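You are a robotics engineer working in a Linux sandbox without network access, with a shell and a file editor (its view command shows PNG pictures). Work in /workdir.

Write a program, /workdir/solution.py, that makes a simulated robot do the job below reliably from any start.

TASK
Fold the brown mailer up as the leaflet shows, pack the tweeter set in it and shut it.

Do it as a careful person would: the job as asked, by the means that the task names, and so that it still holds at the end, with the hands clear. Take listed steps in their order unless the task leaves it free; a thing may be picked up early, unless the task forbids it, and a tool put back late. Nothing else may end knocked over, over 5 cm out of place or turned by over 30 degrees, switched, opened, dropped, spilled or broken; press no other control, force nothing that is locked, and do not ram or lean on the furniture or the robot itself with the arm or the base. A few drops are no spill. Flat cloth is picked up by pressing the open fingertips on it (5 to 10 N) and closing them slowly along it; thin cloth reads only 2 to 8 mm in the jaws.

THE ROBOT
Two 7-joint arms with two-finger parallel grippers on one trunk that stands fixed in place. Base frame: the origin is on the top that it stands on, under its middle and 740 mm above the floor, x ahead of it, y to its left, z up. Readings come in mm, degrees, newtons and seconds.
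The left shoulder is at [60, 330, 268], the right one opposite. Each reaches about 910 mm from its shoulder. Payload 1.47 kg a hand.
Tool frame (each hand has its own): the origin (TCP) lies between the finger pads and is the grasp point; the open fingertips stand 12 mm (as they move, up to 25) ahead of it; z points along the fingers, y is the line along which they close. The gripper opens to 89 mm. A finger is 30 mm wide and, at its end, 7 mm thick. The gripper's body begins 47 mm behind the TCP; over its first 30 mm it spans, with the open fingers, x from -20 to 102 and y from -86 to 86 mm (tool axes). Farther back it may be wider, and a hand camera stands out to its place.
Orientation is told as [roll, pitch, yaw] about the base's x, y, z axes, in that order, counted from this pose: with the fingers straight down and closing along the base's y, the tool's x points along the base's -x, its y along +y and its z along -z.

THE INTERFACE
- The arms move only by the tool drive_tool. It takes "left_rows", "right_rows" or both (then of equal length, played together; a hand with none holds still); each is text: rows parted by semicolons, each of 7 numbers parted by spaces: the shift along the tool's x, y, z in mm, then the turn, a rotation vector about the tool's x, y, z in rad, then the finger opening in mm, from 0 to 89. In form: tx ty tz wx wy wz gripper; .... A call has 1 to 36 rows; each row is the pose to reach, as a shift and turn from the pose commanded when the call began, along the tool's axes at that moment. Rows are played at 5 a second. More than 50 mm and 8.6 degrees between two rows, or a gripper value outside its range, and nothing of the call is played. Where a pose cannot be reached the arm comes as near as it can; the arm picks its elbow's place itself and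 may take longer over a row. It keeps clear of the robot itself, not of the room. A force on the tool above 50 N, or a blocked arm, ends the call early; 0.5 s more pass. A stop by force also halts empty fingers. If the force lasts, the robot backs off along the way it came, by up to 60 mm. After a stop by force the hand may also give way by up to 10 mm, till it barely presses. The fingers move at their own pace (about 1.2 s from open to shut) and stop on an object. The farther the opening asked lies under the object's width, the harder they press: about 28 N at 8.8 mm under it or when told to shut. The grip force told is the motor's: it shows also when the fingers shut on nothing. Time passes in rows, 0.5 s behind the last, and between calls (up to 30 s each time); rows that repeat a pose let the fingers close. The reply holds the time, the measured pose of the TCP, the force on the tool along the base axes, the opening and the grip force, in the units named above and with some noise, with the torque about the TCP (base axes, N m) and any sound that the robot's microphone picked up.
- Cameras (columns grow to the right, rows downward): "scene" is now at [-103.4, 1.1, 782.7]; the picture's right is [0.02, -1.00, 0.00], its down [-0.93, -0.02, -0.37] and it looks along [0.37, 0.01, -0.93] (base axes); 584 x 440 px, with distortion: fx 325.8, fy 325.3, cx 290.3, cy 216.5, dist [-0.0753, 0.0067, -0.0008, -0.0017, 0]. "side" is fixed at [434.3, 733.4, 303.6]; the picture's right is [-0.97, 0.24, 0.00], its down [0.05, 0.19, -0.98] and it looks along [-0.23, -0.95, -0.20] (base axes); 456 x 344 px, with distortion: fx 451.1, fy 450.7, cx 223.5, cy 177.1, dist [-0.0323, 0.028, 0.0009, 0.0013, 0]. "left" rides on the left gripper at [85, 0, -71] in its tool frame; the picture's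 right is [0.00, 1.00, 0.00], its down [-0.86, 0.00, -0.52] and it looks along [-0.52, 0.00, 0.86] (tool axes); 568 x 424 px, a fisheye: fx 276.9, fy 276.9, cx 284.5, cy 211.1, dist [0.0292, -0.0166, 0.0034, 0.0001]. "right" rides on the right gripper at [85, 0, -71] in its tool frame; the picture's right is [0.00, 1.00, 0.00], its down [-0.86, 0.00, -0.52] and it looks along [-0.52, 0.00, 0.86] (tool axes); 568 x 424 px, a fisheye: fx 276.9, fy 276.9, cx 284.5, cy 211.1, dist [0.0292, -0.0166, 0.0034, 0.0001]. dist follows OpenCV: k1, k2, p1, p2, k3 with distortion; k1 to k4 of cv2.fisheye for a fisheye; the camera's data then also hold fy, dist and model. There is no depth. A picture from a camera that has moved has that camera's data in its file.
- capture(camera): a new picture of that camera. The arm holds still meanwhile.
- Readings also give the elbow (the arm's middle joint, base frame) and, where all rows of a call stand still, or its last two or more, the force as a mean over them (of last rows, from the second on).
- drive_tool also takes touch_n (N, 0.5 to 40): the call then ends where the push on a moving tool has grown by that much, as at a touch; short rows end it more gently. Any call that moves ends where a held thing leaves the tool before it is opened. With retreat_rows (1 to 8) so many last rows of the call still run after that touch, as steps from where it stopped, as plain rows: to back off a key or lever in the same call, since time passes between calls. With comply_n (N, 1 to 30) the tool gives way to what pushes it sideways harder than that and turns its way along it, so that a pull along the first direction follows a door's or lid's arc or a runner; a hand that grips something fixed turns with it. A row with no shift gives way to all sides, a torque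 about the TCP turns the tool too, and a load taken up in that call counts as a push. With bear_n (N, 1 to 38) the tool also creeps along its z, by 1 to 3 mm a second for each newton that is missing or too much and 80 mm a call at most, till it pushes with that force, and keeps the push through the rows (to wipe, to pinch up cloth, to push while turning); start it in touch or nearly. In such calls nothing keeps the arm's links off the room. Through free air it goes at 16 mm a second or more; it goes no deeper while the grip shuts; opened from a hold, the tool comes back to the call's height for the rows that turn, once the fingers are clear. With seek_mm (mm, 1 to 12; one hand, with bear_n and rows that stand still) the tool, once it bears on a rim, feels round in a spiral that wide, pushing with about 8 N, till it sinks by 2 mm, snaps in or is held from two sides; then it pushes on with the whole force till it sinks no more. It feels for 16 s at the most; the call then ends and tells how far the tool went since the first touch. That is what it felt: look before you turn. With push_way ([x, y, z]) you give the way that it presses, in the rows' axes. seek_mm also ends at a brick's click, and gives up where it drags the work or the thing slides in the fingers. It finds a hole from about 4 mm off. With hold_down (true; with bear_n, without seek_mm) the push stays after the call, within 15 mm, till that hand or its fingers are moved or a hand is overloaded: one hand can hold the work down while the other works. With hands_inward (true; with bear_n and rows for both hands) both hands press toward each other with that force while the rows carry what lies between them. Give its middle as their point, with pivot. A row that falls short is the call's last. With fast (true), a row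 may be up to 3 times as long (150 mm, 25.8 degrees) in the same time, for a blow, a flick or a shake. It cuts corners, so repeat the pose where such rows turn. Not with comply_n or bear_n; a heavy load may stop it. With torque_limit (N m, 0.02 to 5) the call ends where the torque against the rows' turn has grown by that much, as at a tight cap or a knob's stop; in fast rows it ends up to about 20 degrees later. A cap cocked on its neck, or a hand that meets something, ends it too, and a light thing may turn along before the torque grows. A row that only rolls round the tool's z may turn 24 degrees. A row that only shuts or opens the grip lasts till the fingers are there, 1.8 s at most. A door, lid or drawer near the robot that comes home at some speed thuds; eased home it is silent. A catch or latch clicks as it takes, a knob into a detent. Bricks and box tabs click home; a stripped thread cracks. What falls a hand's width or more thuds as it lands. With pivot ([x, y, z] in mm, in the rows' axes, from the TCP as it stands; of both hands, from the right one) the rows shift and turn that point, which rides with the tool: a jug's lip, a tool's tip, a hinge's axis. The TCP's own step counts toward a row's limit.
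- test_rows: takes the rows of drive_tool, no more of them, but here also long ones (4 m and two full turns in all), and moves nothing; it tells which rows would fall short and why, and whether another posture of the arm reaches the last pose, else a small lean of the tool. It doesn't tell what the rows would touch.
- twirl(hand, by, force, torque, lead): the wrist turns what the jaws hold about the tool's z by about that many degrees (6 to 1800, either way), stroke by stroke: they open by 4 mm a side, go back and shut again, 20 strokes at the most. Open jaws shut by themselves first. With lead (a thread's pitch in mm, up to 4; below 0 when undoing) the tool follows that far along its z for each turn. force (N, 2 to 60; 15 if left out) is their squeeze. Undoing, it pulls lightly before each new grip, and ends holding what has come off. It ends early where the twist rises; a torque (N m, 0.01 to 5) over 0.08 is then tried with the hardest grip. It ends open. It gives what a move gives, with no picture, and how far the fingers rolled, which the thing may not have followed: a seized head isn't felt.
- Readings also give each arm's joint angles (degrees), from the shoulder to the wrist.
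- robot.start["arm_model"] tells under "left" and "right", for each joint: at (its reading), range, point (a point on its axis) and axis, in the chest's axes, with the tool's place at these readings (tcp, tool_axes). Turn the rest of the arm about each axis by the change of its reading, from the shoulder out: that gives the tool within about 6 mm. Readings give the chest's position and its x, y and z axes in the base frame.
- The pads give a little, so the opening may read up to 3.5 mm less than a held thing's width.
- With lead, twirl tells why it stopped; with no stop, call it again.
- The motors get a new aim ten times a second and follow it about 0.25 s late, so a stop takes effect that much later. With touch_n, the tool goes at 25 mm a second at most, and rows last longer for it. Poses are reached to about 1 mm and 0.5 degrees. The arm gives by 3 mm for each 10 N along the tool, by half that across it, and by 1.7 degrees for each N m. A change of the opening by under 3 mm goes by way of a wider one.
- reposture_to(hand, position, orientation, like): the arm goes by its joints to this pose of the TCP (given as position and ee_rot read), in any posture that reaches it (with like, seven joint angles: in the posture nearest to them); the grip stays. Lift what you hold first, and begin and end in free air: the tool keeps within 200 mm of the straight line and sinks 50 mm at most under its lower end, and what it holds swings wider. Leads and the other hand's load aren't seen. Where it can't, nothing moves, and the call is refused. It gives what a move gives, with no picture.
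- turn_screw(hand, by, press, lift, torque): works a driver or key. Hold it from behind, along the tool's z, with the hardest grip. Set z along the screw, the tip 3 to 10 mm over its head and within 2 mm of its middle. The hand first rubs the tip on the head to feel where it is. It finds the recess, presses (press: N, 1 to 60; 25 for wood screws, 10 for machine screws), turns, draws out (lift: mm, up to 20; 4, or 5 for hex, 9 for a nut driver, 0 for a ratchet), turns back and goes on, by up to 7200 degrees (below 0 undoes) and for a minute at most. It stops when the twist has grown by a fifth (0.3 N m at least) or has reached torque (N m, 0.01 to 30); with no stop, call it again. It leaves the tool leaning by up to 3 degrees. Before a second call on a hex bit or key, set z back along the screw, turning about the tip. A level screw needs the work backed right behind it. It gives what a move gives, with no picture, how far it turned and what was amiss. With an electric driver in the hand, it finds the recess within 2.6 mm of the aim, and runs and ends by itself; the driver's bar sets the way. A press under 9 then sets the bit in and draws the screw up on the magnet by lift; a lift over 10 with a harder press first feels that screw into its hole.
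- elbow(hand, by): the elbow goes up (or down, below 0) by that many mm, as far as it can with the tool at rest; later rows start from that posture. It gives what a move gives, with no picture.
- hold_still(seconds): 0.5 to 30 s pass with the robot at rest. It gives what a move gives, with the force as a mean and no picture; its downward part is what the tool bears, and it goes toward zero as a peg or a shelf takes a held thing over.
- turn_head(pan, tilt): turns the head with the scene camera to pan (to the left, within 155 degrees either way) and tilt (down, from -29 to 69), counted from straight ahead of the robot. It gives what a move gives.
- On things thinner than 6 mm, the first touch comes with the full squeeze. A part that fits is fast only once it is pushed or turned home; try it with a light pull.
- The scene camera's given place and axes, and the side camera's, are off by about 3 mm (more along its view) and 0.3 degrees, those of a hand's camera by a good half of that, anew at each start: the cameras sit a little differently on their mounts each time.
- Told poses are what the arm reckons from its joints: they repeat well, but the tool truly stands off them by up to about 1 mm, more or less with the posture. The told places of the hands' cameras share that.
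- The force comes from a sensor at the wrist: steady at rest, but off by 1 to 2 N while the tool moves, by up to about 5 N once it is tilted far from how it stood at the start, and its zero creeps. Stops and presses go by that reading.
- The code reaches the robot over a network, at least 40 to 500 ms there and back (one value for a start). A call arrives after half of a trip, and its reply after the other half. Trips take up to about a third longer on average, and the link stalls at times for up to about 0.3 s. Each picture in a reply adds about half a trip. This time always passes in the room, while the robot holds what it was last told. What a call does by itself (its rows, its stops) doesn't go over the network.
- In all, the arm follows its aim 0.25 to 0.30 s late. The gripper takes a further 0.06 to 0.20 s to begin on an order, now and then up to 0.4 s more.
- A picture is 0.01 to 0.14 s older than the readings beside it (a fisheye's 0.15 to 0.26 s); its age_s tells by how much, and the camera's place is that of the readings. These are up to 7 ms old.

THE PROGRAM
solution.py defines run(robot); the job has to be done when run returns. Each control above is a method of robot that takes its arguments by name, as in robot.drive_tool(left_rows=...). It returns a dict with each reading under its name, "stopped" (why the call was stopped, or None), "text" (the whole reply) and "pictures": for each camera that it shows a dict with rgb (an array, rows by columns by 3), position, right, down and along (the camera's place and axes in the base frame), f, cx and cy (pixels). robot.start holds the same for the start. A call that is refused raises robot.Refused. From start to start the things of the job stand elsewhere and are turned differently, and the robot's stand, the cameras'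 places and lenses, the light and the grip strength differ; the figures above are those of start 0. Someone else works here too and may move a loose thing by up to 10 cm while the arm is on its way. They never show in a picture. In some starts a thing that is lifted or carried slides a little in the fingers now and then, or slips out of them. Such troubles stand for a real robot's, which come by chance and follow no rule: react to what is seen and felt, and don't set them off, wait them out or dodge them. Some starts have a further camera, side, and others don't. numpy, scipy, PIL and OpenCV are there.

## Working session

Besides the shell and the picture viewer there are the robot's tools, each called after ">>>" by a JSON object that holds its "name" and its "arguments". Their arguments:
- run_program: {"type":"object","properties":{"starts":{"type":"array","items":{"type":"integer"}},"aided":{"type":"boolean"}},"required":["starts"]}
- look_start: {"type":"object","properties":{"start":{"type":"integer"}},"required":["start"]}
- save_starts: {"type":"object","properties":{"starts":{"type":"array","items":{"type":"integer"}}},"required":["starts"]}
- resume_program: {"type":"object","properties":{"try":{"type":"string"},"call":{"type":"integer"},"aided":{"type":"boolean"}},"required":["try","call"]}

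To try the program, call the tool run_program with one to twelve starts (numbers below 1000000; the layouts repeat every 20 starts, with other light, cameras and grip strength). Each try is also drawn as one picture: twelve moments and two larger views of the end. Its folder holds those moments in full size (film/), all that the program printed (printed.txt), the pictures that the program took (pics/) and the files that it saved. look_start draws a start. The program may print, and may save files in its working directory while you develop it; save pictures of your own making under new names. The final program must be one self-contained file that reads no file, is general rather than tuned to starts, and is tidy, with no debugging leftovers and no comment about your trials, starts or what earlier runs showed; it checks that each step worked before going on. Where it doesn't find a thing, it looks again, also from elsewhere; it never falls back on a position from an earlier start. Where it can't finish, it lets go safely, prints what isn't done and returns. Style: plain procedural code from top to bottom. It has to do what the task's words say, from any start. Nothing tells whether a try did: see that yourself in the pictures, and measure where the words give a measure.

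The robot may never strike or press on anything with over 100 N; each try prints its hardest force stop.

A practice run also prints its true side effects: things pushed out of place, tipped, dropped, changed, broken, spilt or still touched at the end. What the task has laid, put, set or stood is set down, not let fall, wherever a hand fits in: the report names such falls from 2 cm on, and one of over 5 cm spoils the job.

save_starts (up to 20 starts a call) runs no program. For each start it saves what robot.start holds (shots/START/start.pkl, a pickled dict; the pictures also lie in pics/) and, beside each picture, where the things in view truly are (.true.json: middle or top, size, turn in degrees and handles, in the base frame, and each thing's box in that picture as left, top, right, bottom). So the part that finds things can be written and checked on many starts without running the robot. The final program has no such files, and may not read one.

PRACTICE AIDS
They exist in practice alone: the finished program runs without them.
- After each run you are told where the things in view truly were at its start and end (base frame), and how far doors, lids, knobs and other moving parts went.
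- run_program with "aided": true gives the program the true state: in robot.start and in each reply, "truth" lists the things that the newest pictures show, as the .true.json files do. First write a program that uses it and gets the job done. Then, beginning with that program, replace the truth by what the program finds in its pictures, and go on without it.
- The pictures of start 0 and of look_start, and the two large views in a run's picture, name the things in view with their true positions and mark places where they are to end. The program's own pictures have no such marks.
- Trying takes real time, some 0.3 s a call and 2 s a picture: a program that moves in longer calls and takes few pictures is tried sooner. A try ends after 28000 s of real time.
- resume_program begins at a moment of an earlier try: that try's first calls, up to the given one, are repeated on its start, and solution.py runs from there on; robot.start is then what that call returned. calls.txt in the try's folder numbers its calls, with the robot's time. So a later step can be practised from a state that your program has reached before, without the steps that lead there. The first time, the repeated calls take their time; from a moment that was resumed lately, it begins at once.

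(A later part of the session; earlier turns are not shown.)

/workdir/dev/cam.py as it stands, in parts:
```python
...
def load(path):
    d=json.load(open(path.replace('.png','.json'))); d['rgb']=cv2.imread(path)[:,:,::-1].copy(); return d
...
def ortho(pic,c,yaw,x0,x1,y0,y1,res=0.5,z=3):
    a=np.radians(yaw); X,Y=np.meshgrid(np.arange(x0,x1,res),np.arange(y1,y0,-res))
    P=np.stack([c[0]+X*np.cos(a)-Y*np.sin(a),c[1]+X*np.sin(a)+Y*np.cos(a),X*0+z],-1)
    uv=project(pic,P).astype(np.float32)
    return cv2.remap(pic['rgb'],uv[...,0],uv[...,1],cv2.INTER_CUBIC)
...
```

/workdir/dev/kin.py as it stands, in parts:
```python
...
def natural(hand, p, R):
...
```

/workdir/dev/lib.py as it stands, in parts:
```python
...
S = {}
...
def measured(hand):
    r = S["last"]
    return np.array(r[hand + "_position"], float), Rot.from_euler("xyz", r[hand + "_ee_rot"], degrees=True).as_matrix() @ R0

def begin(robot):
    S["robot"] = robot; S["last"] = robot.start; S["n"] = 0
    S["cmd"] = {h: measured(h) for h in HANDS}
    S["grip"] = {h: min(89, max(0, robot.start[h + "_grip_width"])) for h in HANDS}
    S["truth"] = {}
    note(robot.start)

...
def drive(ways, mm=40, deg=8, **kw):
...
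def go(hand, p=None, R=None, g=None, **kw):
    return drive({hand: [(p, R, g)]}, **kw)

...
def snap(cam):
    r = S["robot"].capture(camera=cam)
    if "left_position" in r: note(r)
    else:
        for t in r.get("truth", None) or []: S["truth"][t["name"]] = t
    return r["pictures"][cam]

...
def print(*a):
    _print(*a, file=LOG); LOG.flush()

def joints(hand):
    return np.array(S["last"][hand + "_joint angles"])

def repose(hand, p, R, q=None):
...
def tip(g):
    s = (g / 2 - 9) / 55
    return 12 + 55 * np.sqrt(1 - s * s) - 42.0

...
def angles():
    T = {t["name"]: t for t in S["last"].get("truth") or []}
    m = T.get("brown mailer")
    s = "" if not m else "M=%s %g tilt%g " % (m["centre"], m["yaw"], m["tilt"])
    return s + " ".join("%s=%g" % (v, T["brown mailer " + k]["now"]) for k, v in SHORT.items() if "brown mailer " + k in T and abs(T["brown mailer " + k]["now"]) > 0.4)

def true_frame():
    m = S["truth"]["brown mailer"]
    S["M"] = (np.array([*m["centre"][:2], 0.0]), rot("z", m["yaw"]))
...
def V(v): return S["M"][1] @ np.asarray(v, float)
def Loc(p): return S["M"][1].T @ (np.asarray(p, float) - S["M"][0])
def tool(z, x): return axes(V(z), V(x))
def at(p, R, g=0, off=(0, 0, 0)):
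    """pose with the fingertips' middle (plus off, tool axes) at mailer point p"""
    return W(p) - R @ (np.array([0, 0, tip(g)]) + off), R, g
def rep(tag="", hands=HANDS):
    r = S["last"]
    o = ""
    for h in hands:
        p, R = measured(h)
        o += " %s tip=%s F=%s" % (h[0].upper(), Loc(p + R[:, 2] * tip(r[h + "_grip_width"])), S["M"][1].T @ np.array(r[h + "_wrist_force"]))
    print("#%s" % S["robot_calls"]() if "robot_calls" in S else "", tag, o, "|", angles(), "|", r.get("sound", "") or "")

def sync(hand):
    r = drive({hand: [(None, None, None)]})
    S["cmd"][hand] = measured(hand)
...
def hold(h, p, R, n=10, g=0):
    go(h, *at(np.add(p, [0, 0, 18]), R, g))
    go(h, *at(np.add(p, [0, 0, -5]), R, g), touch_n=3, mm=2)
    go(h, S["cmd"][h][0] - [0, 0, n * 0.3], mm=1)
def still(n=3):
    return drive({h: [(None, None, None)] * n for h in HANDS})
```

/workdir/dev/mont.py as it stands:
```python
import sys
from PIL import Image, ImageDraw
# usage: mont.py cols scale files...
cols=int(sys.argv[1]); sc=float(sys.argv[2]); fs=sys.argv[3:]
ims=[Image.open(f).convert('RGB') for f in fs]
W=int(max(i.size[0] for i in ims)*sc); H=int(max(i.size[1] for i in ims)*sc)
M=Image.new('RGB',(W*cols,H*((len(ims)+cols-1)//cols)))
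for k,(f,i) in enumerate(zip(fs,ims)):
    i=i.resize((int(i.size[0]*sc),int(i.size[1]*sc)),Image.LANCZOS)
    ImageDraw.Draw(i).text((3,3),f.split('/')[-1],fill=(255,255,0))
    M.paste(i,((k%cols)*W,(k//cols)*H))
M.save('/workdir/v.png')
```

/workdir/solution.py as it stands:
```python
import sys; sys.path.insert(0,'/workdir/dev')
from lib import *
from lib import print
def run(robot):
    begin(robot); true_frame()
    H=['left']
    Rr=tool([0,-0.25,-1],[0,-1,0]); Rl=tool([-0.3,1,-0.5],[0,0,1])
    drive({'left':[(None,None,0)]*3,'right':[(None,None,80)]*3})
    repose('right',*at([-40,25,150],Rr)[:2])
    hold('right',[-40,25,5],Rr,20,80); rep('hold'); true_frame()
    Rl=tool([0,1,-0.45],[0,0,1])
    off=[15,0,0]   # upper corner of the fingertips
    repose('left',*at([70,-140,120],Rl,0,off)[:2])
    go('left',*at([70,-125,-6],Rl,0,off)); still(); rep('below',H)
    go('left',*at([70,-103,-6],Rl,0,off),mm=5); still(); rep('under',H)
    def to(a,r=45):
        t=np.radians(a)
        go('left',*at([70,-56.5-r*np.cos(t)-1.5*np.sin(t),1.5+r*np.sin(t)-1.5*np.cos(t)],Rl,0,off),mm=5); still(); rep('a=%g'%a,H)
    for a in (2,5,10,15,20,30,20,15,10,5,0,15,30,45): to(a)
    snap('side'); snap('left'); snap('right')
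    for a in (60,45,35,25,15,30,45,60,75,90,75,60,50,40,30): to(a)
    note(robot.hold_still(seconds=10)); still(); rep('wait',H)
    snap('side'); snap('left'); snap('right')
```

>>> {"name": "run_program", "arguments": {"starts": [4], "aided": true}}

```text
start 4: the program crashed; ended at 13 s after 6 calls; force stops 0; side effects: pk mailer is still touched; picture: runs/006_start4/film.png
truly, at the start (base frame, mm): brown mailer middle [279.0, -168.0, 2.0], turned 80.0 degrees; tweeter set middle [155.0, 154.0, 19.0], turned 138.0 degrees; brown mailer inside top [275.0, -168.0, 3.0], turned 80.0 degrees; brown mailer left front ear middle [338.0, -301.0, 2.0], turned to -0.0 degrees (shut 90.0, open 0.0); brown mailer front wall middle [361.0, -183.0, 2.0], turned to 0.0 degrees (shut 90.0, open 0.0); brown mailer left outer wall middle [257.0, -291.0, 2.0], turned to -0.0 degrees (shut 90.0, open 0.0); brown mailer left wall top middle [251.0, -321.0, 2.0], turned to 0.0 degrees (shut 90.0, open 0.0); brown mailer left inner wall middle [246.0, -349.0, 2.0], turned to 0.0 degrees (shut 90.0, open 0.0); brown mailer right front ear middle [381.0, -65.0, 2.0], turned to -0.0 degrees (shut 90.0, open 0.0); brown mailer right inner wall middle [312.0, 13.0, 2.0], turned to 0.0 degrees (shut 90.0, open 0.0); brown mailer right wall top middle [307.0, -16.0, 2.0], turned to 0.0 degrees (shut 90.0, open 0.0); brown mailer left back ear middle [177.0, -271.0, 2.0], turned to 0.0 degrees (shut 90.0, open 0.0); brown mailer right outer wall middle [302.0, -45.0, 2.0], turned to -0.0 degrees (shut 90.0, open 0.0); brown mailer back wall middle [197.0, -153.0, 2.0], turned to -0.0 degrees (shut 90.0, open 0.0); brown mailer right back ear middle [220.0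, -36.0, 2.0], turned to 0.0 degrees (shut 90.0, open 0.0); brown mailer left lid wing middle [97.0, -243.0, 2.0], turned to 0.0 degrees (shut 90.0, open 0.0)
truly, at the end (base frame, mm): brown mailer middle [279.0, -168.0, 2.0], turned 80.0 degrees; tweeter set middle [155.0, 154.0, 19.0], turned 138.0 degrees; brown mailer inside top [275.0, -167.0, 3.0], turned 80.0 degrees; brown mailer back wall middle [198.0, -153.0, 2.0], turned to 0.0 degrees (shut 90.0, open 0.0); brown mailer left outer wall middle [257.0, -291.0, 2.0], turned to 0.0 degrees (shut 90.0, open 0.0); brown mailer left back ear middle [177.0, -271.0, 2.0], turned to 0.0 degrees (shut 90.0, open 0.0); brown mailer front wall middle [361.0, -183.0, 2.0], turned to -0.0 degrees (shut 90.0, open 0.0); brown mailer left wall top middle [252.0, -321.0, 2.0], turned to -0.0 degrees (shut 90.0, open 0.0); brown mailer left front ear middle [338.0, -301.0, 2.0], turned to 0.0 degrees (shut 90.0, open 0.0); brown mailer lid middle [118.0, -139.0, 2.0], turned to -0.0 degrees (shut 90.0, open 0.0); brown mailer left inner wall middle [246.0, -349.0, 2.0], turned to -0.0 degrees (shut 90.0, open 0.0); brown mailer left lid wing middle [97.0, -243.0, 2.0], turned to 0.0 degrees (shut 90.0, open 0.0); brown mailer right outer wall middle [302.0, -45.0, 2.0], turned to 0.0 degrees (shut 90.0, open 0.0); brown mailer right back ear middle [220.0, -36.0, 2.0], turned to 0.0 degrees (shut 90.0, open 0.0); brown mailer right front ear middle [381.0, -65.0, 2.0], turned to -0.0 degrees (shut 90.0, open 0.0); brown mailer right wall top middle [307.0, -16.0, 2.0], turned to -0.0 degrees (shut 90.0, open 0.0)
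truly, parts that move: brown mailer left front ear turns from 90 (shut) to 0 (open) degrees: -0 at the start, -0 to -0 on the way, 0 at the end; brown mailer front wall turns from 90 (shut) to 0 (open) degrees: 0 at the start, 0 to 0 on the way, -0 at the end; brown mailer left outer wall turns from 90 (shut) to 0 (open) degrees: -0 at the start, -0 to -0 on the way, 0 at the end; brown mailer left wall top turns from 90 (shut) to 0 (open) degrees: 0 at the start, 0 to 0 on the way, -0 at the end; brown mailer left inner wall turns from 90 (shut) to 0 (open) degrees: 0 at the start, 0 to 0 on the way, -0 at the end; brown mailer right front ear turns from 90 (shut) to 0 (open) degrees: -0 at the start, -0 to -0 on the way, -0 at the end; brown mailer right inner wall turns from 90 (shut) to 0 (open) degrees: 0 at the start, 0 to 0 on the way, 0 at the end; brown mailer right wall top turns from 90 (shut) to 0 (open) degrees: 0 at the start, 0 to 0 on the way, -0 at the end
Traceback (most recent call last):
  File "solution.py", line 13, in run
    repose('left',*at([70,-140,120],Rl,0,off)[:2])
    ~~~~~~^^^^^^^^^^^^^^^^^^^^^^^^^^^^^^^^^^^^^^^^
  File "/workdir/dev/lib.py", line 130, in repose
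    r = note(S["robot"].reposture_to(hand=hand, position=[float(v) for v in p], orientation=[float(v) for v in eul], like=[float(v) for v in q]))
             ~~~~~~~~~~~~~~~~~~~~~~~^^^^^^^^^^^^^^^^^^^^^^^^^^^^^^^^^^^^^^^^^^^^^^^^^^^^^^^^^^^^^^^^^^^^^^^^^^^^^^^^^^^^^^^^^^^^^^^^^^^^^^^^^^^^
Refused: it found no way there; nothing moved
```

```bash
cd /workdir; D=$(dev/last); sed 's/M=.*tilt0//' $D/log.txt | cut -c1-120; python3 dev/mont.py 3 0.7 $(ls $D/pics/*.png | tail -n +5)
```

```text
repose right [ 45.7 -63.6   0.4 173.1 -12.6  63.1  60.9] [ 44.  -63.8   2.2 173.3 -10.8  62.7  59.4] [0.4 0.3 0.2] None
  stopped: stopped in row 10 (right hand): the force on the tool change
 hold  L tip=[ 203.2 -150.8  289. ] F=[ 0.  -0.1  0. ] R tip=[-39.1  24.9   6.5] F=[-1.3  1.7 16.7] |   | Traceback (most recent call last):
  File "/workdir/dev/mont.py", line 6, in <module>
    W=int(max(i.size[0] for i in ims)*sc); H=int(max(i.size[1] for i in ims)*sc)
          ~~~^^^^^^^^^^^^^^^^^^^^^^^^
ValueError: max() iterable argument is empty
```

View /workdir/v.png

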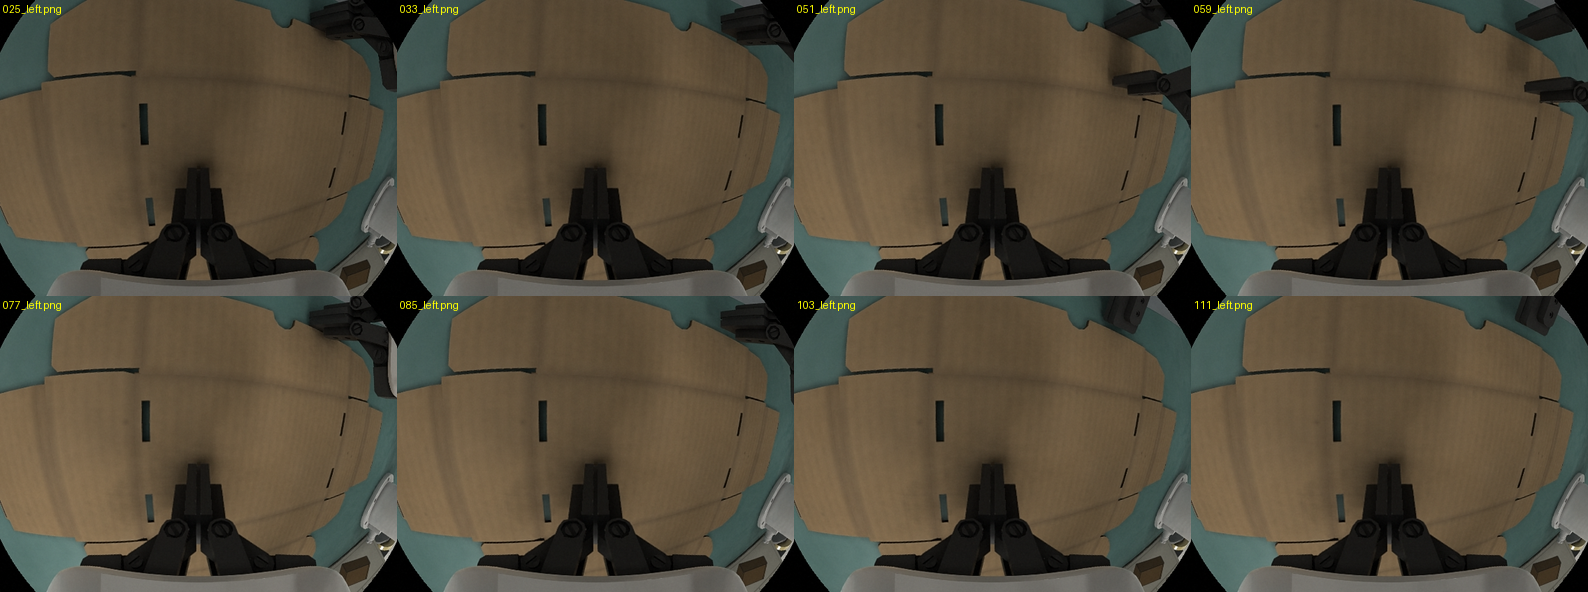

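```bash
cd /workdir; python3 - <<'EOF'
s=open('solution.py').read()
s=s.replace("""    Rl=tool([0,1,-0.45],[0,0,1])
""","""    Rl=tool([-0.6,1,-0.55],[0,0,1])
""")
s=s.replace("""    repose('left',*at([70,-140,120],Rl,0,off)[:2])
""","""    print(natural('left',*at([120,-140,150],Rl,0,off)[:2]))
    for RR in (tool([-0.2,0.3,-1],[0,-1,0]),):
        repose('left',*at([200,-140,200],RR,0,off)[:2])
    go('left',*at([120,-140,120],Rl,0,off)); print(joints('left'))
""").replace("Rr=tool([0,-0.25,-1],[0,-1,0])","Rr=tool([0.25,0,-1],[0,-1,0])").replace("[-40,25,","[-40,10,").replace("Rr,20,80","Rr,15,0").replace("(None,None,80)","(None,None,0)")
open('solution.py','w').write(s)
EOF
```

```text
(no output)
```

>>> {"name": "run_program", "arguments": {"starts": [4], "aided": true}}

```text
start 4: the program ran to its end; ended at 117 s after 77 calls; force stops 0; side effects: pk mailer is still touched; picture: runs/007_start4/film.png
truly, at the start (base frame, mm): brown mailer middle [279.0, -168.0, 2.0], turned 80.0 degrees; tweeter set middle [155.0, 154.0, 19.0], turned 138.0 degrees; brown mailer inside top [275.0, -168.0, 3.0], turned 80.0 degrees; brown mailer left front ear middle [338.0, -301.0, 2.0], turned to -0.0 degrees (shut 90.0, open 0.0); brown mailer front wall middle [361.0, -183.0, 2.0], turned to 0.0 degrees (shut 90.0, open 0.0); brown mailer left outer wall middle [257.0, -291.0, 2.0], turned to -0.0 degrees (shut 90.0, open 0.0); brown mailer left wall top middle [251.0, -321.0, 2.0], turned to 0.0 degrees (shut 90.0, open 0.0); brown mailer left inner wall middle [246.0, -349.0, 2.0], turned to 0.0 degrees (shut 90.0, open 0.0); brown mailer right front ear middle [381.0, -65.0, 2.0], turned to -0.0 degrees (shut 90.0, open 0.0); brown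 mailer right inner wall middle [312.0, 13.0, 2.0], turned to 0.0 degrees (shut 90.0, open 0.0); brown mailer right wall top middle [307.0, -16.0, 2.0], turned to 0.0 degrees (shut 90.0, open 0.0); brown mailer left back ear middle [177.0, -271.0, 2.0], turned to 0.0 degrees (shut 90.0, open 0.0); brown mailer right outer wall middle [302.0, -45.0, 2.0], turned to -0.0 degrees (shut 90.0, open 0.0); brown mailer back wall middle [197.0, -153.0, 2.0], turned to -0.0 degrees (shut 90.0, open 0.0); brown mailer right back ear middle [220.0, -36.0, 2.0], turned to 0.0 degrees (shut 90.0, open 0.0); brown mailer left lid wing middle [97.0, -243.0, 2.0], turned to 0.0 degrees (shut 90.0, open 0.0)
truly, at the end (base frame, mm): brown mailer middle [277.0, -166.0, 2.0], turned 82.0 degrees; tweeter set middle [155.0, 154.0, 19.0], turned 138.0 degrees; brown mailer inside top [273.0, -165.0, 3.0], turned 82.0 degrees; brown mailer right front ear middle [367.0, -57.0, 19.0], turned to -0.0 degrees (shut 90.0, open 0.0); brown mailer left outer wall middle [259.0, -289.0, 2.0], turned to 0.7 degrees (shut 90.0, open 0.0); brown mailer back wall middle [194.0, -154.0, 2.0], turned to 0.0 degrees (shut 90.0, open 0.0); brown mailer front wall middle [352.0, -176.0, 19.0], turned to 42.8 degrees (shut 90.0, open 0.0); brown mailer left back ear middle [179.0, -273.0, 2.0], turned to 0.7 degrees (shut 90.0, open 0.0); brown mailer left wall top middle [255.0, -319.0, 2.0], turned to -0.0 degrees (shut 90.0, open 0.0); brown mailer left front ear middle [334.0, -294.0, 19.0], turned to 0.0 degrees (shut 90.0, open 0.0); brown mailer right outer wall middle [294.0, -42.0, 2.0], turned to 0.0 degrees (shut 90.0, open 0.0); brown mailer left inner wall middle [251.0, -348.0, 3.0],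 turned to -0.0 degrees (shut 90.0, open 0.0); brown mailer right wall top middle [298.0, -12.0, 2.0], turned to -0.0 degrees (shut 90.0, open 0.0); brown mailer lid middle [114.0, -143.0, 2.0], turned to -0.0 degrees (shut 90.0, open 0.0); brown mailer right inner wall middle [302.0, 17.0, 2.0], turned to -0.0 degrees (shut 90.0, open 0.0); brown mailer left lid wing middle [98.0, -248.0, 2.0], turned to 0.5 degrees (shut 90.0, open 0.0)
truly, parts that move: brown mailer left front ear turns from 90 (shut) to 0 (open) degrees: -0 at the start, -0 to -0 on the way, 0 at the end; brown mailer front wall turns from 90 (shut) to 0 (open) degrees: 0 at the start, 0 to 82.8 on the way, 42.8 at the end; brown mailer left outer wall turns from 90 (shut) to 0 (open) degrees: -0 at the start, -0 to 0.8 on the way, 0.7 at the end; brown mailer left wall top turns from 90 (shut) to 0 (open) degrees: 0 at the start, 0 to 0 on the way, -0 at the end; brown mailer left inner wall turns from 90 (shut) to 0 (open) degrees: 0 at the start, 0 to 0 on the way, -0 at the end; brown mailer right front ear turns from 90 (shut) to 0 (open) degrees: -0 at the start, -0 to -0 on the way, -0 at the end; brown mailer right inner wall turns from 90 (shut) to 0 (open) degrees: 0 at the start, 0 to 0 on the way, -0 at the end; brown mailer right wall top turns from 90 (shut) to 0 (open) degrees: 0 at the start, 0 to 0 on the way, -0 at the end
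```

```bash
cd /workdir; D=$(dev/last); sed 's/M=.*tilt0//' $D/log.txt | cut -c1-120; python3 dev/mont.py 3 0.7 $(ls $D/pics/*.png | tail -n +5)
```

```text
repose right [ 20.8 -58.2  -0.9 171.1  13.   60.6  24.5] [ 20.2 -58.1  -0.3 171.1  13.7  60.7  24. ] [-0.2  0.3 -0.4] No
  stopped: stopped in row 12 (right hand): the force on the tool change
 hold  L tip=[ 203.2 -150.8  289. ] F=[ 0.  -0.2  0.2] R tip=[-39.7   9.7   3.6] F=[-4.5  1.9 14.9] |   | 
(array([  20.3,   63.5,   11.3,   49.1,   37.9,  112.1, -129.4]), 9.525297464577353e-06)
repose left [31.2 14.3  1.1 98.9 16.4 78.7 15.7] [28.6 14.4  4.1 98.7 15.6 78.6 16.4] [-0.  -0.6  0. ] None
[  14.8   67.5   24.2   50.1   27.4  107.1 -127.5]
 below  L tip=[  73.3 -131.2  -19.3] F=[1.5 1.  1.1] |   | 
 under  L tip=[  73.2 -108.8  -19.3] F=[1.3 0.7 0.8] |   | 
 a=2  L tip=[  72.9 -107.3  -12.8] F=[ 2.  -1.3 -0.7] |  FW=6.6 | 
 a=5  L tip=[  73.3 -107.   -10.1] F=[ 1.8  0.6 -2.5] |  FW=9.2 | 
 a=10  L tip=[  73.  -106.7   -7.2] F=[ 1.9  0.5 -3.5] |  FW=12.3 | 
 a=15  L tip=[  73.2 -106.    -2.6] F=[ 2.7 -0.5 -3.9] |  FW=15.8 BW=0.5 | 
 a=20  L tip=[  72.9 -105.     0.6] F=[ 2.8 -0.2 -4. ] |  FW=19.7 BW=0.5 | 
 a=30  L tip=[  73.3 -101.8    8.1] F=[ 3.1 -1.1 -4.6] | M=[279.0, -167.0, 3.0] 80 tilt1 FW=27.3 BW=0.6 lbe=0.5 lo=0.5 |
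 a=20  L tip=[  72.7 -104.9    1.7] F=[ 1.   0.6 -1.6] |  FW=22.2 lo=0.5 | 
 a=15  L tip=[  73.1 -106.    -1.8] F=[ 0.5 -0.  -0.4] |  FW=18.4 lo=0.5 | 
 a=10  L tip=[  73.4 -106.2   -6.2] F=[ 2.   0.6 -0.2] |  FW=14.1 lo=0.5 | 
 a=5  L tip=[  73.4 -106.7   -9.7] F=[1.4 0.8 1. ] |  FW=11.3 lo=0.5 | 
 a=0  L tip=[  73.1 -107.2  -13.3] F=[1.5 0.9 0.9] |  FW=11.3 lo=0.5 | 
 a=15  L tip=[  73.2 -106.    -2.4] F=[ 1.5  1.  -1.6] |  FW=17.5 lo=0.5 | 
 a=30  L tip=[  73.4 -101.9    8.4] F=[ 3.1 -0.9 -4.4] |  FW=28.1 lo=0.5 | 
 a=45  L tip=[ 73.7 -96.   17.8] F=[ 3.8 -1.6 -4.7] | M=[279.0, -167.0, 3.0] 80 tilt1 FW=41.7 BW=0.5 lbe=0.7 lo=0.8 lw=0
 a=60  L tip=[ 74.  -86.9  25.1] F=[ 3.7 -2.  -4.3] | M=[279.0, -167.0, 3.0] 80 tilt1 FW=57 lbe=0.7 lo=0.8 lw=0.5 | 
 a=45  L tip=[ 72.8 -95.7  19.6] F=[ 2.  -1.7  0.1] |  FW=45.8 lbe=0.7 lo=0.8 lw=0.5 | 
 a=35  L tip=[ 73.1 -99.7  12.3] F=[1.3 0.2 0. ] |  FW=35.8 lbe=0.7 lo=0.8 lw=0.5 | 
 a=25  L tip=[  73.2 -103.8    5.7] F=[1.4 0.8 0.9] |  FW=27.9 lbe=0.7 lo=0.8 lw=0.5 | 
 a=15  L tip=[  72.9 -105.5   -1.6] F=[1.5 0.8 0.9] |  FW=27.9 lbe=0.7 lo=0.8 lw=0.5 | 
 a=30  L tip=[  73.1 -101.7    9. ] F=[ 1.4  0.8 -0.6] |  FW=30.9 lbe=0.7 lo=0.8 lw=0.5 | 
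 a=45  L tip=[ 73.2 -95.   17.9] F=[ 2.8 -1.1 -2. ] |  FW=44.6 lbe=0.7 lo=0.8 lw=0.5 | 
 a=60  L tip=[ 73.9 -86.5  24.8] F=[ 3.3 -2.1 -3.4] |  FW=56.8 lbe=0.7 lo=0.8 lw=0.5 | 
 a=75  L tip=[ 73.9 -75.7  31.1] F=[ 3.1 -2.5 -2.9] |  FW=69.7 lbe=0.7 lo=0.8 lw=0.5 | 
 a=90  L tip=[ 73.4 -65.1  33.9] F=[ 2.6 -3.2 -0.2] |  FW=82.8 lbe=0.7 lo=0.8 lw=0.5 | 
 a=75  L tip=[ 73.3 -75.5  31.1] F=[ 0.8 -1.6  1.2] |  FW=69.9 lbe=0.7 lo=0.8 lw=0.5 | 
 a=60  L tip=[ 73.4 -86.   26.3] F=[ 1.3  0.2 -0.4] |  FW=56.3 lbe=0.7 lo=0.8 lw=0.5 | 
 a=50  L tip=[ 73.2 -91.8  21.6] F=[1.3 0.5 0.2] |  FW=47.4 lbe=0.7 lo=0.7 lw=0.5 | 
 a=40  L tip=[ 73.  -97.1  15.6] F=[1.4 0.6 0.8] |  FW=42.9 lbe=0.7 lo=0.7 lw=0.5 | 
 a=30  L tip=[  72.8 -102.     9.1] F=[1.4 0.6 0.9] |  FW=42.9 lbe=0.7 lo=0.7 lw=0.5 | 
 wait  L tip=[  72.8 -102.     9.1] F=[1.3 0.6 0.9] |  FW=42.8 lbe=0.7 lo=0.7 lw=0.5 | 
```

View /workdir/v.png

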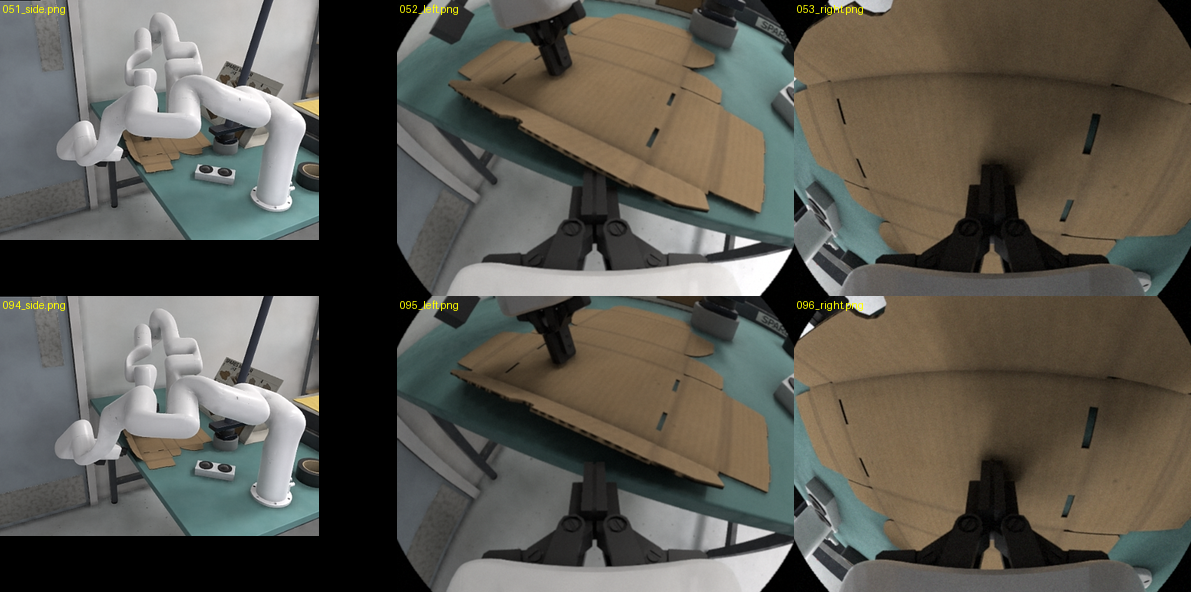

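```bash
cd /workdir; cat > solution.py <<'EOF'
import sys; sys.path.insert(0,'/workdir/dev')
from lib import *
from lib import print
X=-25
def trial(name,R,g,off,press,push):
    print('=====',name)
    H=['right']; true_frame()
    go('right',*at([X,-118,20],R,g,off)); sync('right')
    go('right',*at([X,-118,-8],R,g,off),touch_n=2,mm=1)
    cur=lambda: Loc(S['cmd']['right'][0]+R@(np.array([0,0,tip(g)])+off))
    z=cur()[2]; r=still(); f0=np.array(r['right_wrist_force']); print('z',z)
    def line(tag):
        r=S['last']; p,Rm=measured('right')
        print(tag,Loc(p+Rm@(np.array([0,0,tip(g)])+off)),S['M'][1].T@(r['right_wrist_force']-f0),angles())
    for y in (-112,-110.5,-109.5,-108.5,-107.5,-106.5,-105.5,-104.5,-103.5):
        r=go('right',*at([X,y,z-press],R,g,off),mm=2); line('y %g'%y)
        if V([0,-1,0])@(r['right_wrist_force']-f0)>push: break
    r0=-56.5-y
    for a in (1.5,3,4.5,7,10,15):
        t=np.radians(a)
        go('right',*at([X,-56.5-r0*np.cos(t),z-press+r0*np.sin(t)],R,g,off),mm=2); line('arc %g'%a)
    snap('left')
    go('right',*at([X,-125,25],R,g,off)); line('back')
def run(robot):
    begin(robot); true_frame()
    Rl=tool([-0.35,-0.3,-1],[1,-0.3,0]); Rr=tool([0,0,-1],[-1,0,0])
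    Rl=tool([-0.4,-0.15,-1],[0,-1,0])
    drive({'left':[(None,None,0)]*3,'right':[(None,None,0)]*3})
    repose('left',*at([0,45,200],Rl)[:2])
    repose('right',*at([X,-150,200],Rr)[:2])
    hold('left',[X,45,5],Rl,30); rep('hold'); true_frame()
    sy=np.sign((Rr[:,1]@V([0,1,0])))
    trial('closed vertical',Rr,0,[0,7*sy,0],-0.1,7)
    trial('pad, open 30',tool([0,0.17,-1],[-1,0,0]),30,[0,-15*sy,0],-0.1,7)
    trial('narrow side',tool([0,0,-1],[0,-1,0]),0,[-15,0,0],-0.1,7)
    trial('end face',tool([0.3,0.2,-1],[-1,0,0]),0,[0,7*sy,0],-0.1,7)
EOF
```

```text
(no output)
```

>>> {"name": "run_program", "arguments": {"starts": [17], "aided": true}}

```text
start 17: the program ran to its end; ended at 116 s after 90 calls; force stops 0; side effects: pk mailer is still touched; picture: runs/008_start17/film.png
truly, at the start (base frame, mm): brown mailer middle [239.0, -21.0, 2.0], turned 84.0 degrees; tweeter set middle [268.0, 317.0, 19.0], turned -68.0 degrees; brown mailer inside top [235.0, -21.0, 3.0], turned 84.0 degrees; brown mailer front wall middle [322.0, -29.0, 2.0], turned to 0.0 degrees (shut 90.0, open 0.0); brown mailer left front ear middle [308.0, -148.0, 2.0], turned to -0.0 degrees (shut 90.0, open 0.0); brown mailer right front ear middle [333.0, 90.0, 2.0], turned to -0.0 degrees (shut 90.0, open 0.0); brown mailer right inner wall middle [258.0, 162.0, 2.0], turned to 0.0 degrees (shut 90.0, open 0.0); brown mailer left outer wall middle [227.0, -145.0, 2.0], turned to -0.0 degrees (shut 90.0, open 0.0); brown mailer right wall top middle [255.0, 133.0, 2.0], turned to 0.0 degrees (shut 90.0, open 0.0); brown mailer left wall top middle [224.0, -175.0, 2.0], turned to 0.0 degrees (shut 90.0, open 0.0); brown mailer right outer wall middle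 [252.0, 103.0, 2.0], turned to -0.0 degrees (shut 90.0, open 0.0); brown mailer left inner wall middle [221.0, -204.0, 2.0], turned to 0.0 degrees (shut 90.0, open 0.0); brown mailer back wall middle [157.0, -13.0, 2.0], turned to -0.0 degrees (shut 90.0, open 0.0); brown mailer left back ear middle [146.0, -132.0, 2.0], turned to 0.0 degrees (shut 90.0, open 0.0); brown mailer right back ear middle [170.0, 106.0, 2.0], turned to 0.0 degrees (shut 90.0, open 0.0); brown mailer lid middle [76.0, -4.0, 2.0], turned to -0.0 degrees (shut 90.0, open 0.0)
truly, at the end (base frame, mm): brown mailer middle [219.0, -20.0, 2.0], turned 84.0 degrees; tweeter set middle [268.0, 317.0, 19.0], turned -68.0 degrees; brown mailer inside top [215.0, -20.0, 3.0], turned 84.0 degrees; brown mailer back wall middle [136.0, -11.0, 2.0], turned to 0.0 degrees (shut 90.0, open 0.0); brown mailer front wall middle [301.0, -30.0, 2.0], turned to -0.0 degrees (shut 90.0, open 0.0); brown mailer left front ear middle [286.0, -148.0, 2.0], turned to 0.0 degrees (shut 90.0, open 0.0); brown mailer left outer wall middle [205.0, -144.0, 2.0], turned to 0.0 degrees (shut 90.0, open 0.0); brown mailer left back ear middle [124.0, -130.0, 2.0], turned to 0.0 degrees (shut 90.0, open 0.0); brown mailer lid middle [55.0, -2.0, 2.0], turned to -0.0 degrees (shut 90.0, open 0.0); brown mailer left wall top middle [201.0, -174.0, 2.0], turned to -0.0 degrees (shut 90.0, open 0.0); brown mailer right outer wall middle [233.0, 104.0, 2.0], turned to 0.0 degrees (shut 90.0, open 0.0); brown mailer right back ear middle [151.0, 108.0, 2.0], turned to 0.0 degrees (shut 90.0, open 0.0); brown mailer left lid wing middle [42.0, -107.0, 2.0], turned to 0.0 degrees (shut 90.0, open 0.0); brown mailer right front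 ear middle [313.0, 89.0, 2.0], turned to 0.0 degrees (shut 90.0, open 0.0); brown mailer left inner wall middle [198.0, -203.0, 2.0], turned to -0.0 degrees (shut 90.0, open 0.0); brown mailer right wall top middle [236.0, 134.0, 2.0], turned to -0.0 degrees (shut 90.0, open 0.0)
truly, parts that move: brown mailer front wall turns from 90 (shut) to 0 (open) degrees: 0 at the start, 0 to 1.3 on the way, -0 at the end; brown mailer left front ear turns from 90 (shut) to 0 (open) degrees: -0 at the start, -0 to -0 on the way, 0 at the end; brown mailer right front ear turns from 90 (shut) to 0 (open) degrees: -0 at the start, -0 to -0 on the way, 0 at the end; brown mailer right inner wall turns from 90 (shut) to 0 (open) degrees: 0 at the start, 0 to 0 on the way, 0 at the end; brown mailer left outer wall turns from 90 (shut) to 0 (open) degrees: -0 at the start, -0 to 0.1 on the way, 0 at the end; brown mailer right wall top turns from 90 (shut) to 0 (open) degrees: 0 at the start, 0 to 0 on the way, -0 at the end; brown mailer left wall top turns from 90 (shut) to 0 (open) degrees: 0 at the start, 0 to 0 on the way, -0 at the end; brown mailer right outer wall turns from 90 (shut) to 0 (open) degrees: -0 at the start, -0 to 0.1 on the way, 0 at the end
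```

```bash
cd /workdir; D=$(dev/last); sed 's/, 2.0] / /;s/tilt0//' $D/log.txt | cut -c1-150; python3 dev/mont.py 3 0.7 $(ls $D/pics/*.png | tail -n +5)
```

```text
repose left [ 68.4 -37.5  -1.  158.9   4.3  35.7  60. ] [ 67.3 -37.6   0.2 159.    5.3  35.7  59.1] [-0.2 -0.1  0.2] None
repose right [ 37.   -8.7   2.4 127.    0.4  61.6 135.2] [ 34.7  -8.7   4.5 127.    1.   61.7 134.5] [ 0.  -0.4 -0.4] None
  stopped: stopped in row 11 (left hand): the force on the tool changed
  !! off left [-0.  -0.5  7.5] t: 19.7 | left_position: [189.2, -32.4, 27.2] | left_ee_rot: [22.2, 7.4, 176.8] | left_wrist_force: [-2.3, 8.6, 26.2] |
 hold  L tip=[-25.6  45.    4.9] F=[ 8.3  3.2 26.2] R tip=[ -25.1 -149.8  199.9] F=[-0.1 -0.2 -0.1] | M=[240.0, -21.0 84   | 
===== closed vertical
  stopped: stopped in row 22 (right hand): the force on the tool change
  !! off left [ 0.1 -0.8  8.3] t: 28.5 | left_position: [189.3, -32.7, 28.0] | left_ee_rot: [22.3, 7.4, 176.8] | left_wrist_force: [-0.6, 1.0, 4.0] | 
z 0.5262119979269038
y -112 [ -24.5 -112.6    0.5] [-0.1 -0.3  0.1] M=[240.0, -22.0 84  
y -110.5 [ -24.9 -111.2    0.6] [ 0.3 -0.6  0.1] M=[240.0, -22.0 84  
y -109.5 [ -25.  -110.2    0.5] [ 0.1 -0.6 -0.1] M=[240.0, -22.0 84  
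y -108.5 [ -24.8 -109.3    0.8] [-0.6 -1.7 -0.1] M=[239.0, -22.0 84  
y -107.5 [ -24.6 -109.     0.9] [ 0.1 -2.5 -0.3] M=[239.0, -22.0 84  
y -106.5 [ -25.  -108.4    1.3] [ 0.1 -3.7 -0.6] M=[239.0, -22.0 84  
y -105.5 [ -24.2 -108.1    1. ] [-0.1 -4.3 -0.2] M=[238.0, -21.0 85  
y -104.5 [ -24.  -107.4    2.1] [ 0.1 -5.1 -0.2] M=[238.0, -21.0 85  BW=0.5
y -103.5 [ -24.2 -106.9    2.1] [ 0.2 -5.1 -0.3] M=[237.0, -21.0 84  BW=0.5
arc 1.5 [ -24.6 -106.3    3.2] [ 0.3 -5.3  0. ] M=[237.0, -22.0 84 tilt1 BW=0.9
arc 3 [ -24.7 -106.2    3.7] [ 0.2 -4.7 -0.3] M=[237.0, -22.0, 3.0] 84 tilt1 BW=1.1
arc 4.5 [ -24.1 -105.9    5. ] [-0.2 -4.1  0. ] M=[236.0, -21.0, 3.0] 85 tilt1 BW=1.5
arc 7 [ -24.2 -105.5    6.8] [-0.2 -4.3 -0.4] M=[236.0, -21.0, 4.0] 85 tilt2 BW=2
arc 10 [ -24.5 -105.5    9.2] [-0.3 -4.3 -0.2] M=[236.0, -21.0, 4.0] 84 tilt3 FW=0.6 BW=2.8
arc 15 [ -24.3 -105.    14.1] [ 0.3 -5.5 -0.2] M=[236.0, -21.0, 6.0] 84 tilt4 FW=1.3 BW=4.1
back [ -24.8 -125.4   25.2] [ 0.2 -0.8 -0.2] M=[237.0, -21.0 85  FW=1.2
===== pad, open 30
  stopped: stopped in row 21 (right hand): the force on the tool change
  !! off left [-0.4 -1.2  9.1] t: 51.4 | left_position: [188.8, -33.1, 28.8] | left_ee_rot: [22.3, 7.4, 176.8] | left_wrist_force: [0.1, 0.1, 1.2] | l
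z 1.5216988268057354
y -112 [ -26.  -111.9    1.3] [-0.1 -0.4 -0.3] M=[237.0, -21.0 85  FW=1.2
y -110.5 [ -25.3 -110.8    1.6] [-0.2 -0.4  0.3] M=[237.0, -21.0 85  FW=1.2
y -109.5 [ -25.4 -110.     1.4] [-0.3 -1.1  0. ] M=[237.0, -21.0 85  FW=1.2
y -108.5 [ -25.7 -109.1    1.4] [ 0.3 -1.9 -0.3] M=[237.0, -21.0 85  FW=1.2
y -107.5 [ -25.3 -107.8    1.6] [-0.3 -1.2 -0.4] M=[235.0, -21.0 85  FW=1
y -106.5 [ -26.  -106.8    1.5] [ 0.1 -1.1 -0.3] M=[234.0, -21.0 84  FW=1
y -105.5 [ -26.4 -105.9    1.4] [-0.1 -1.5 -0.5] M=[233.0, -21.0 84  FW=0.9
y -104.5 [ -25.5 -104.9    1.5] [-0.2 -2.  -0.4] M=[232.0, -21.0 85  FW=0.9
y -103.5 [ -25.8 -104.4    1.7] [-0.1 -2.5 -0.3] M=[232.0, -21.0 84  FW=0.9
arc 1.5 [ -26.2 -103.7    2.7] [-0.3 -2.  -0.3] M=[231.0, -21.0 84  FW=0.9
arc 3 [ -25.2 -103.5    3.8] [-0.4 -1.1 -0.6] M=[231.0, -20.0 84 tilt1 FW=0.9 BW=0.7
arc 4.5 [ -25.6 -103.5    5.2] [-0.4 -0.3 -0.8] M=[231.0, -21.0, 3.0] 84 tilt1 FW=0.9 BW=1
arc 7 [ -25.3 -103.6    7.8] [-0.1 -0.2 -0.4] M=[231.0, -21.0 84  FW=0.9
arc 10 [ -26.  -102.4    9.3] [ 0.1  0.1 -0.5] M=[231.0, -21.0 84  FW=0.9
arc 15 [ -25.7 -102.5   14.3] [-0.4 -0.1 -0.6] M=[231.0, -21.0 84  FW=0.9
back [ -25.9 -124.8   24.7] [ 0.3  0.1 -0.4] M=[231.0, -21.0 84  FW=0.9
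===== narrow side
  stopped: stopped in row 21 (right hand): the force on the tool change
  !! off left [-0.4 -1.2  9.3] t: 76.9 | left_position: [188.8, -33.1, 29.0] | left_ee_rot: [22.3, 7.4, 176.8] | left_wrist_force: [0.4, 0.0, 0.5] | l
z 0.6448761534640681
y -112 [ -24.7 -112.1    0.6] [0.2 0.  0. ] M=[231.0, -21.0 84  FW=0.9
y -110.5 [ -25.1 -110.6    0.5] [ 0.   0.  -0.3] M=[231.0, -21.0 84  FW=0.9
y -109.5 [ -25.2 -110.1    0.5] [ 0.2 -0.8 -0.6] M=[230.0, -21.0 84  FW=0.8
y -108.5 [ -24.6 -108.5    0.7] [ 0.3 -0.8  0. ] M=[229.0, -20.0 85  
y -107.5 [ -24.9 -108.     0.8] [ 0.4 -0.8  0.1] M=[229.0, -20.0 84  
y -106.5 [ -25.3 -107.2    0.9] [ 0.2 -1.   0.2] M=[228.0, -20.0 84  
y -105.5 [ -25.2 -105.9    0.6] [-0.1 -0.6 -0.2] M=[226.0, -20.0 84  
y -104.5 [ -24.9 -105.1    0.8] [ 0.2 -1.  -0.1] M=[226.0, -20.0 84  
y -103.5 [ -25.2 -104.1    0.9] [ 0.1 -0.9 -0.1] M=[225.0, -20.0 84  
arc 1.5 [ -25.5 -103.9    1.7] [ 0.1  0.1 -0.4] M=[225.0, -20.0 84  
arc 3 [ -25.5 -103.9    2.9] [ 0.1  0.3 -0.3] M=[225.0, -21.0 84  
arc 4.5 [ -25.7 -103.9    3.6] [-0.2 -0.  -0.1] M=[225.0, -21.0 84  
arc 7 [ -25.7 -102.9    5.5] [-0.   0.2 -0.1] M=[225.0, -21.0 84  
arc 10 [ -25.4 -103.     8.2] [0.  0.  0.2] M=[225.0, -21.0 84  
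arc 15 [ -25.1 -101.8   12.3] [ 0.5  0.5 -0.1] M=[225.0, -21.0 84  
back [ -25.4 -124.9   25. ] [-0.4  0.2 -0.2] M=[225.0, -21.0 84  
===== end face
  stopped: stopped in row 16 (right hand): the force on the tool change
  !! off left [-0.5 -1.5  9.2] t: 101.0 | left_position: [188.7, -33.4, 28.9] | left_ee_rot: [22.3, 7.4, 176.8] | left_wrist_force: [-0.1, -0.2, 0.6] 
z 6.744654701729871
y -112 [ -24.3 -111.7    7. ] [ 0.4  0.1 -0.2] M=[225.0, -21.0 84  
y -110.5 [ -24.8 -109.7    6.9] [-0.1 -0.  -0.3] M=[225.0, -21.0 84  
y -109.5 [ -24.8 -109.1    7.1] [ 0.2 -0.9  0.2] M=[224.0, -21.0 84  
y -108.5 [ -25.3 -108.2    7.3] [-0.1 -1.2  0. ] M=[224.0, -21.0 84  
y -107.5 [ -24.6 -107.1    7.4] [ 0.1 -1.1  0.2] M=[223.0, -20.0 84  
y -106.5 [ -24.9 -106.1    7.4] [-0.1 -0.5  0.1] M=[222.0, -20.0 84  
y -105.5 [ -25.2 -105.6    7. ] [ 0.2 -1.5  0.5] M=[221.0, -20.0 84  
y -104.5 [ -24.8 -104.1    6.9] [-1.  -1.3  0. ] M=[219.0, -20.0 84  
y -103.5 [ -24.7 -103.4    7.1] [ 0.2 -1.6 -0.2] M=[219.0, -20.0 84  
arc 1.5 [ -25.3 -102.3    8. ] [ 0.1 -0.6  0.1] M=[219.0, -20.0 84  
arc 3 [ -24.9 -103.     8.9] [0.4 0.  0. ] M=[219.0, -20.0 84  
arc 4.5 [ -25.1 -102.6   10.3] [ 0.1 -0.7 -0.3] M=[219.0, -20.0 84  
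arc 7 [ -25.2 -102.8   12.8] [-0.1 -0.2 -0.3] M=[219.0, -20.0 84  
arc 10 [ -25.1 -102.4   14.8] [-0.  -0.6 -0.4] M=[219.0, -20.0 84  
arc 15 [ -24.6 -101.    19.2] [-0.1  0.3 -0.4] M=[219.0, -20.0 84  
back [ -25.6 -124.7   24.6] [ 0.1  0.  -0.6] M=[219.0, -20.0 84  
```

```bash
cd /workdir; python3 -c "
import sys; sys.path.insert(0,'dev')
from cam import *
T=[]
for s in range(20):
    p=load(f'shots/{s}/pics/000_scene.png')
    b=(-550,550,-300,520)
    im=ortho(p,[0,0],-90,*b,res=2.75,z=0)
    im=np.clip(im*(110/np.median(im[im>0])),0,255).astype(np.uint8)
    for x in (0,100,200,300,400):
        for y in range(-500,501,100):
            cv2.circle(im,(int((550-y)/2.75),int((520-x)/2.75)),1,(255,0,0) if y else (255,255,0),-1)
    cv2.putText(im,str(s),(5,20),0,0.7,(255,255,0),2)
    T.append(im)
cv2.imwrite('v.png',np.vstack([np.hstack(T[i:i+4]) for i in range(0,20,4)])[:,:,::-1])
"
```

```text
(no output)
```

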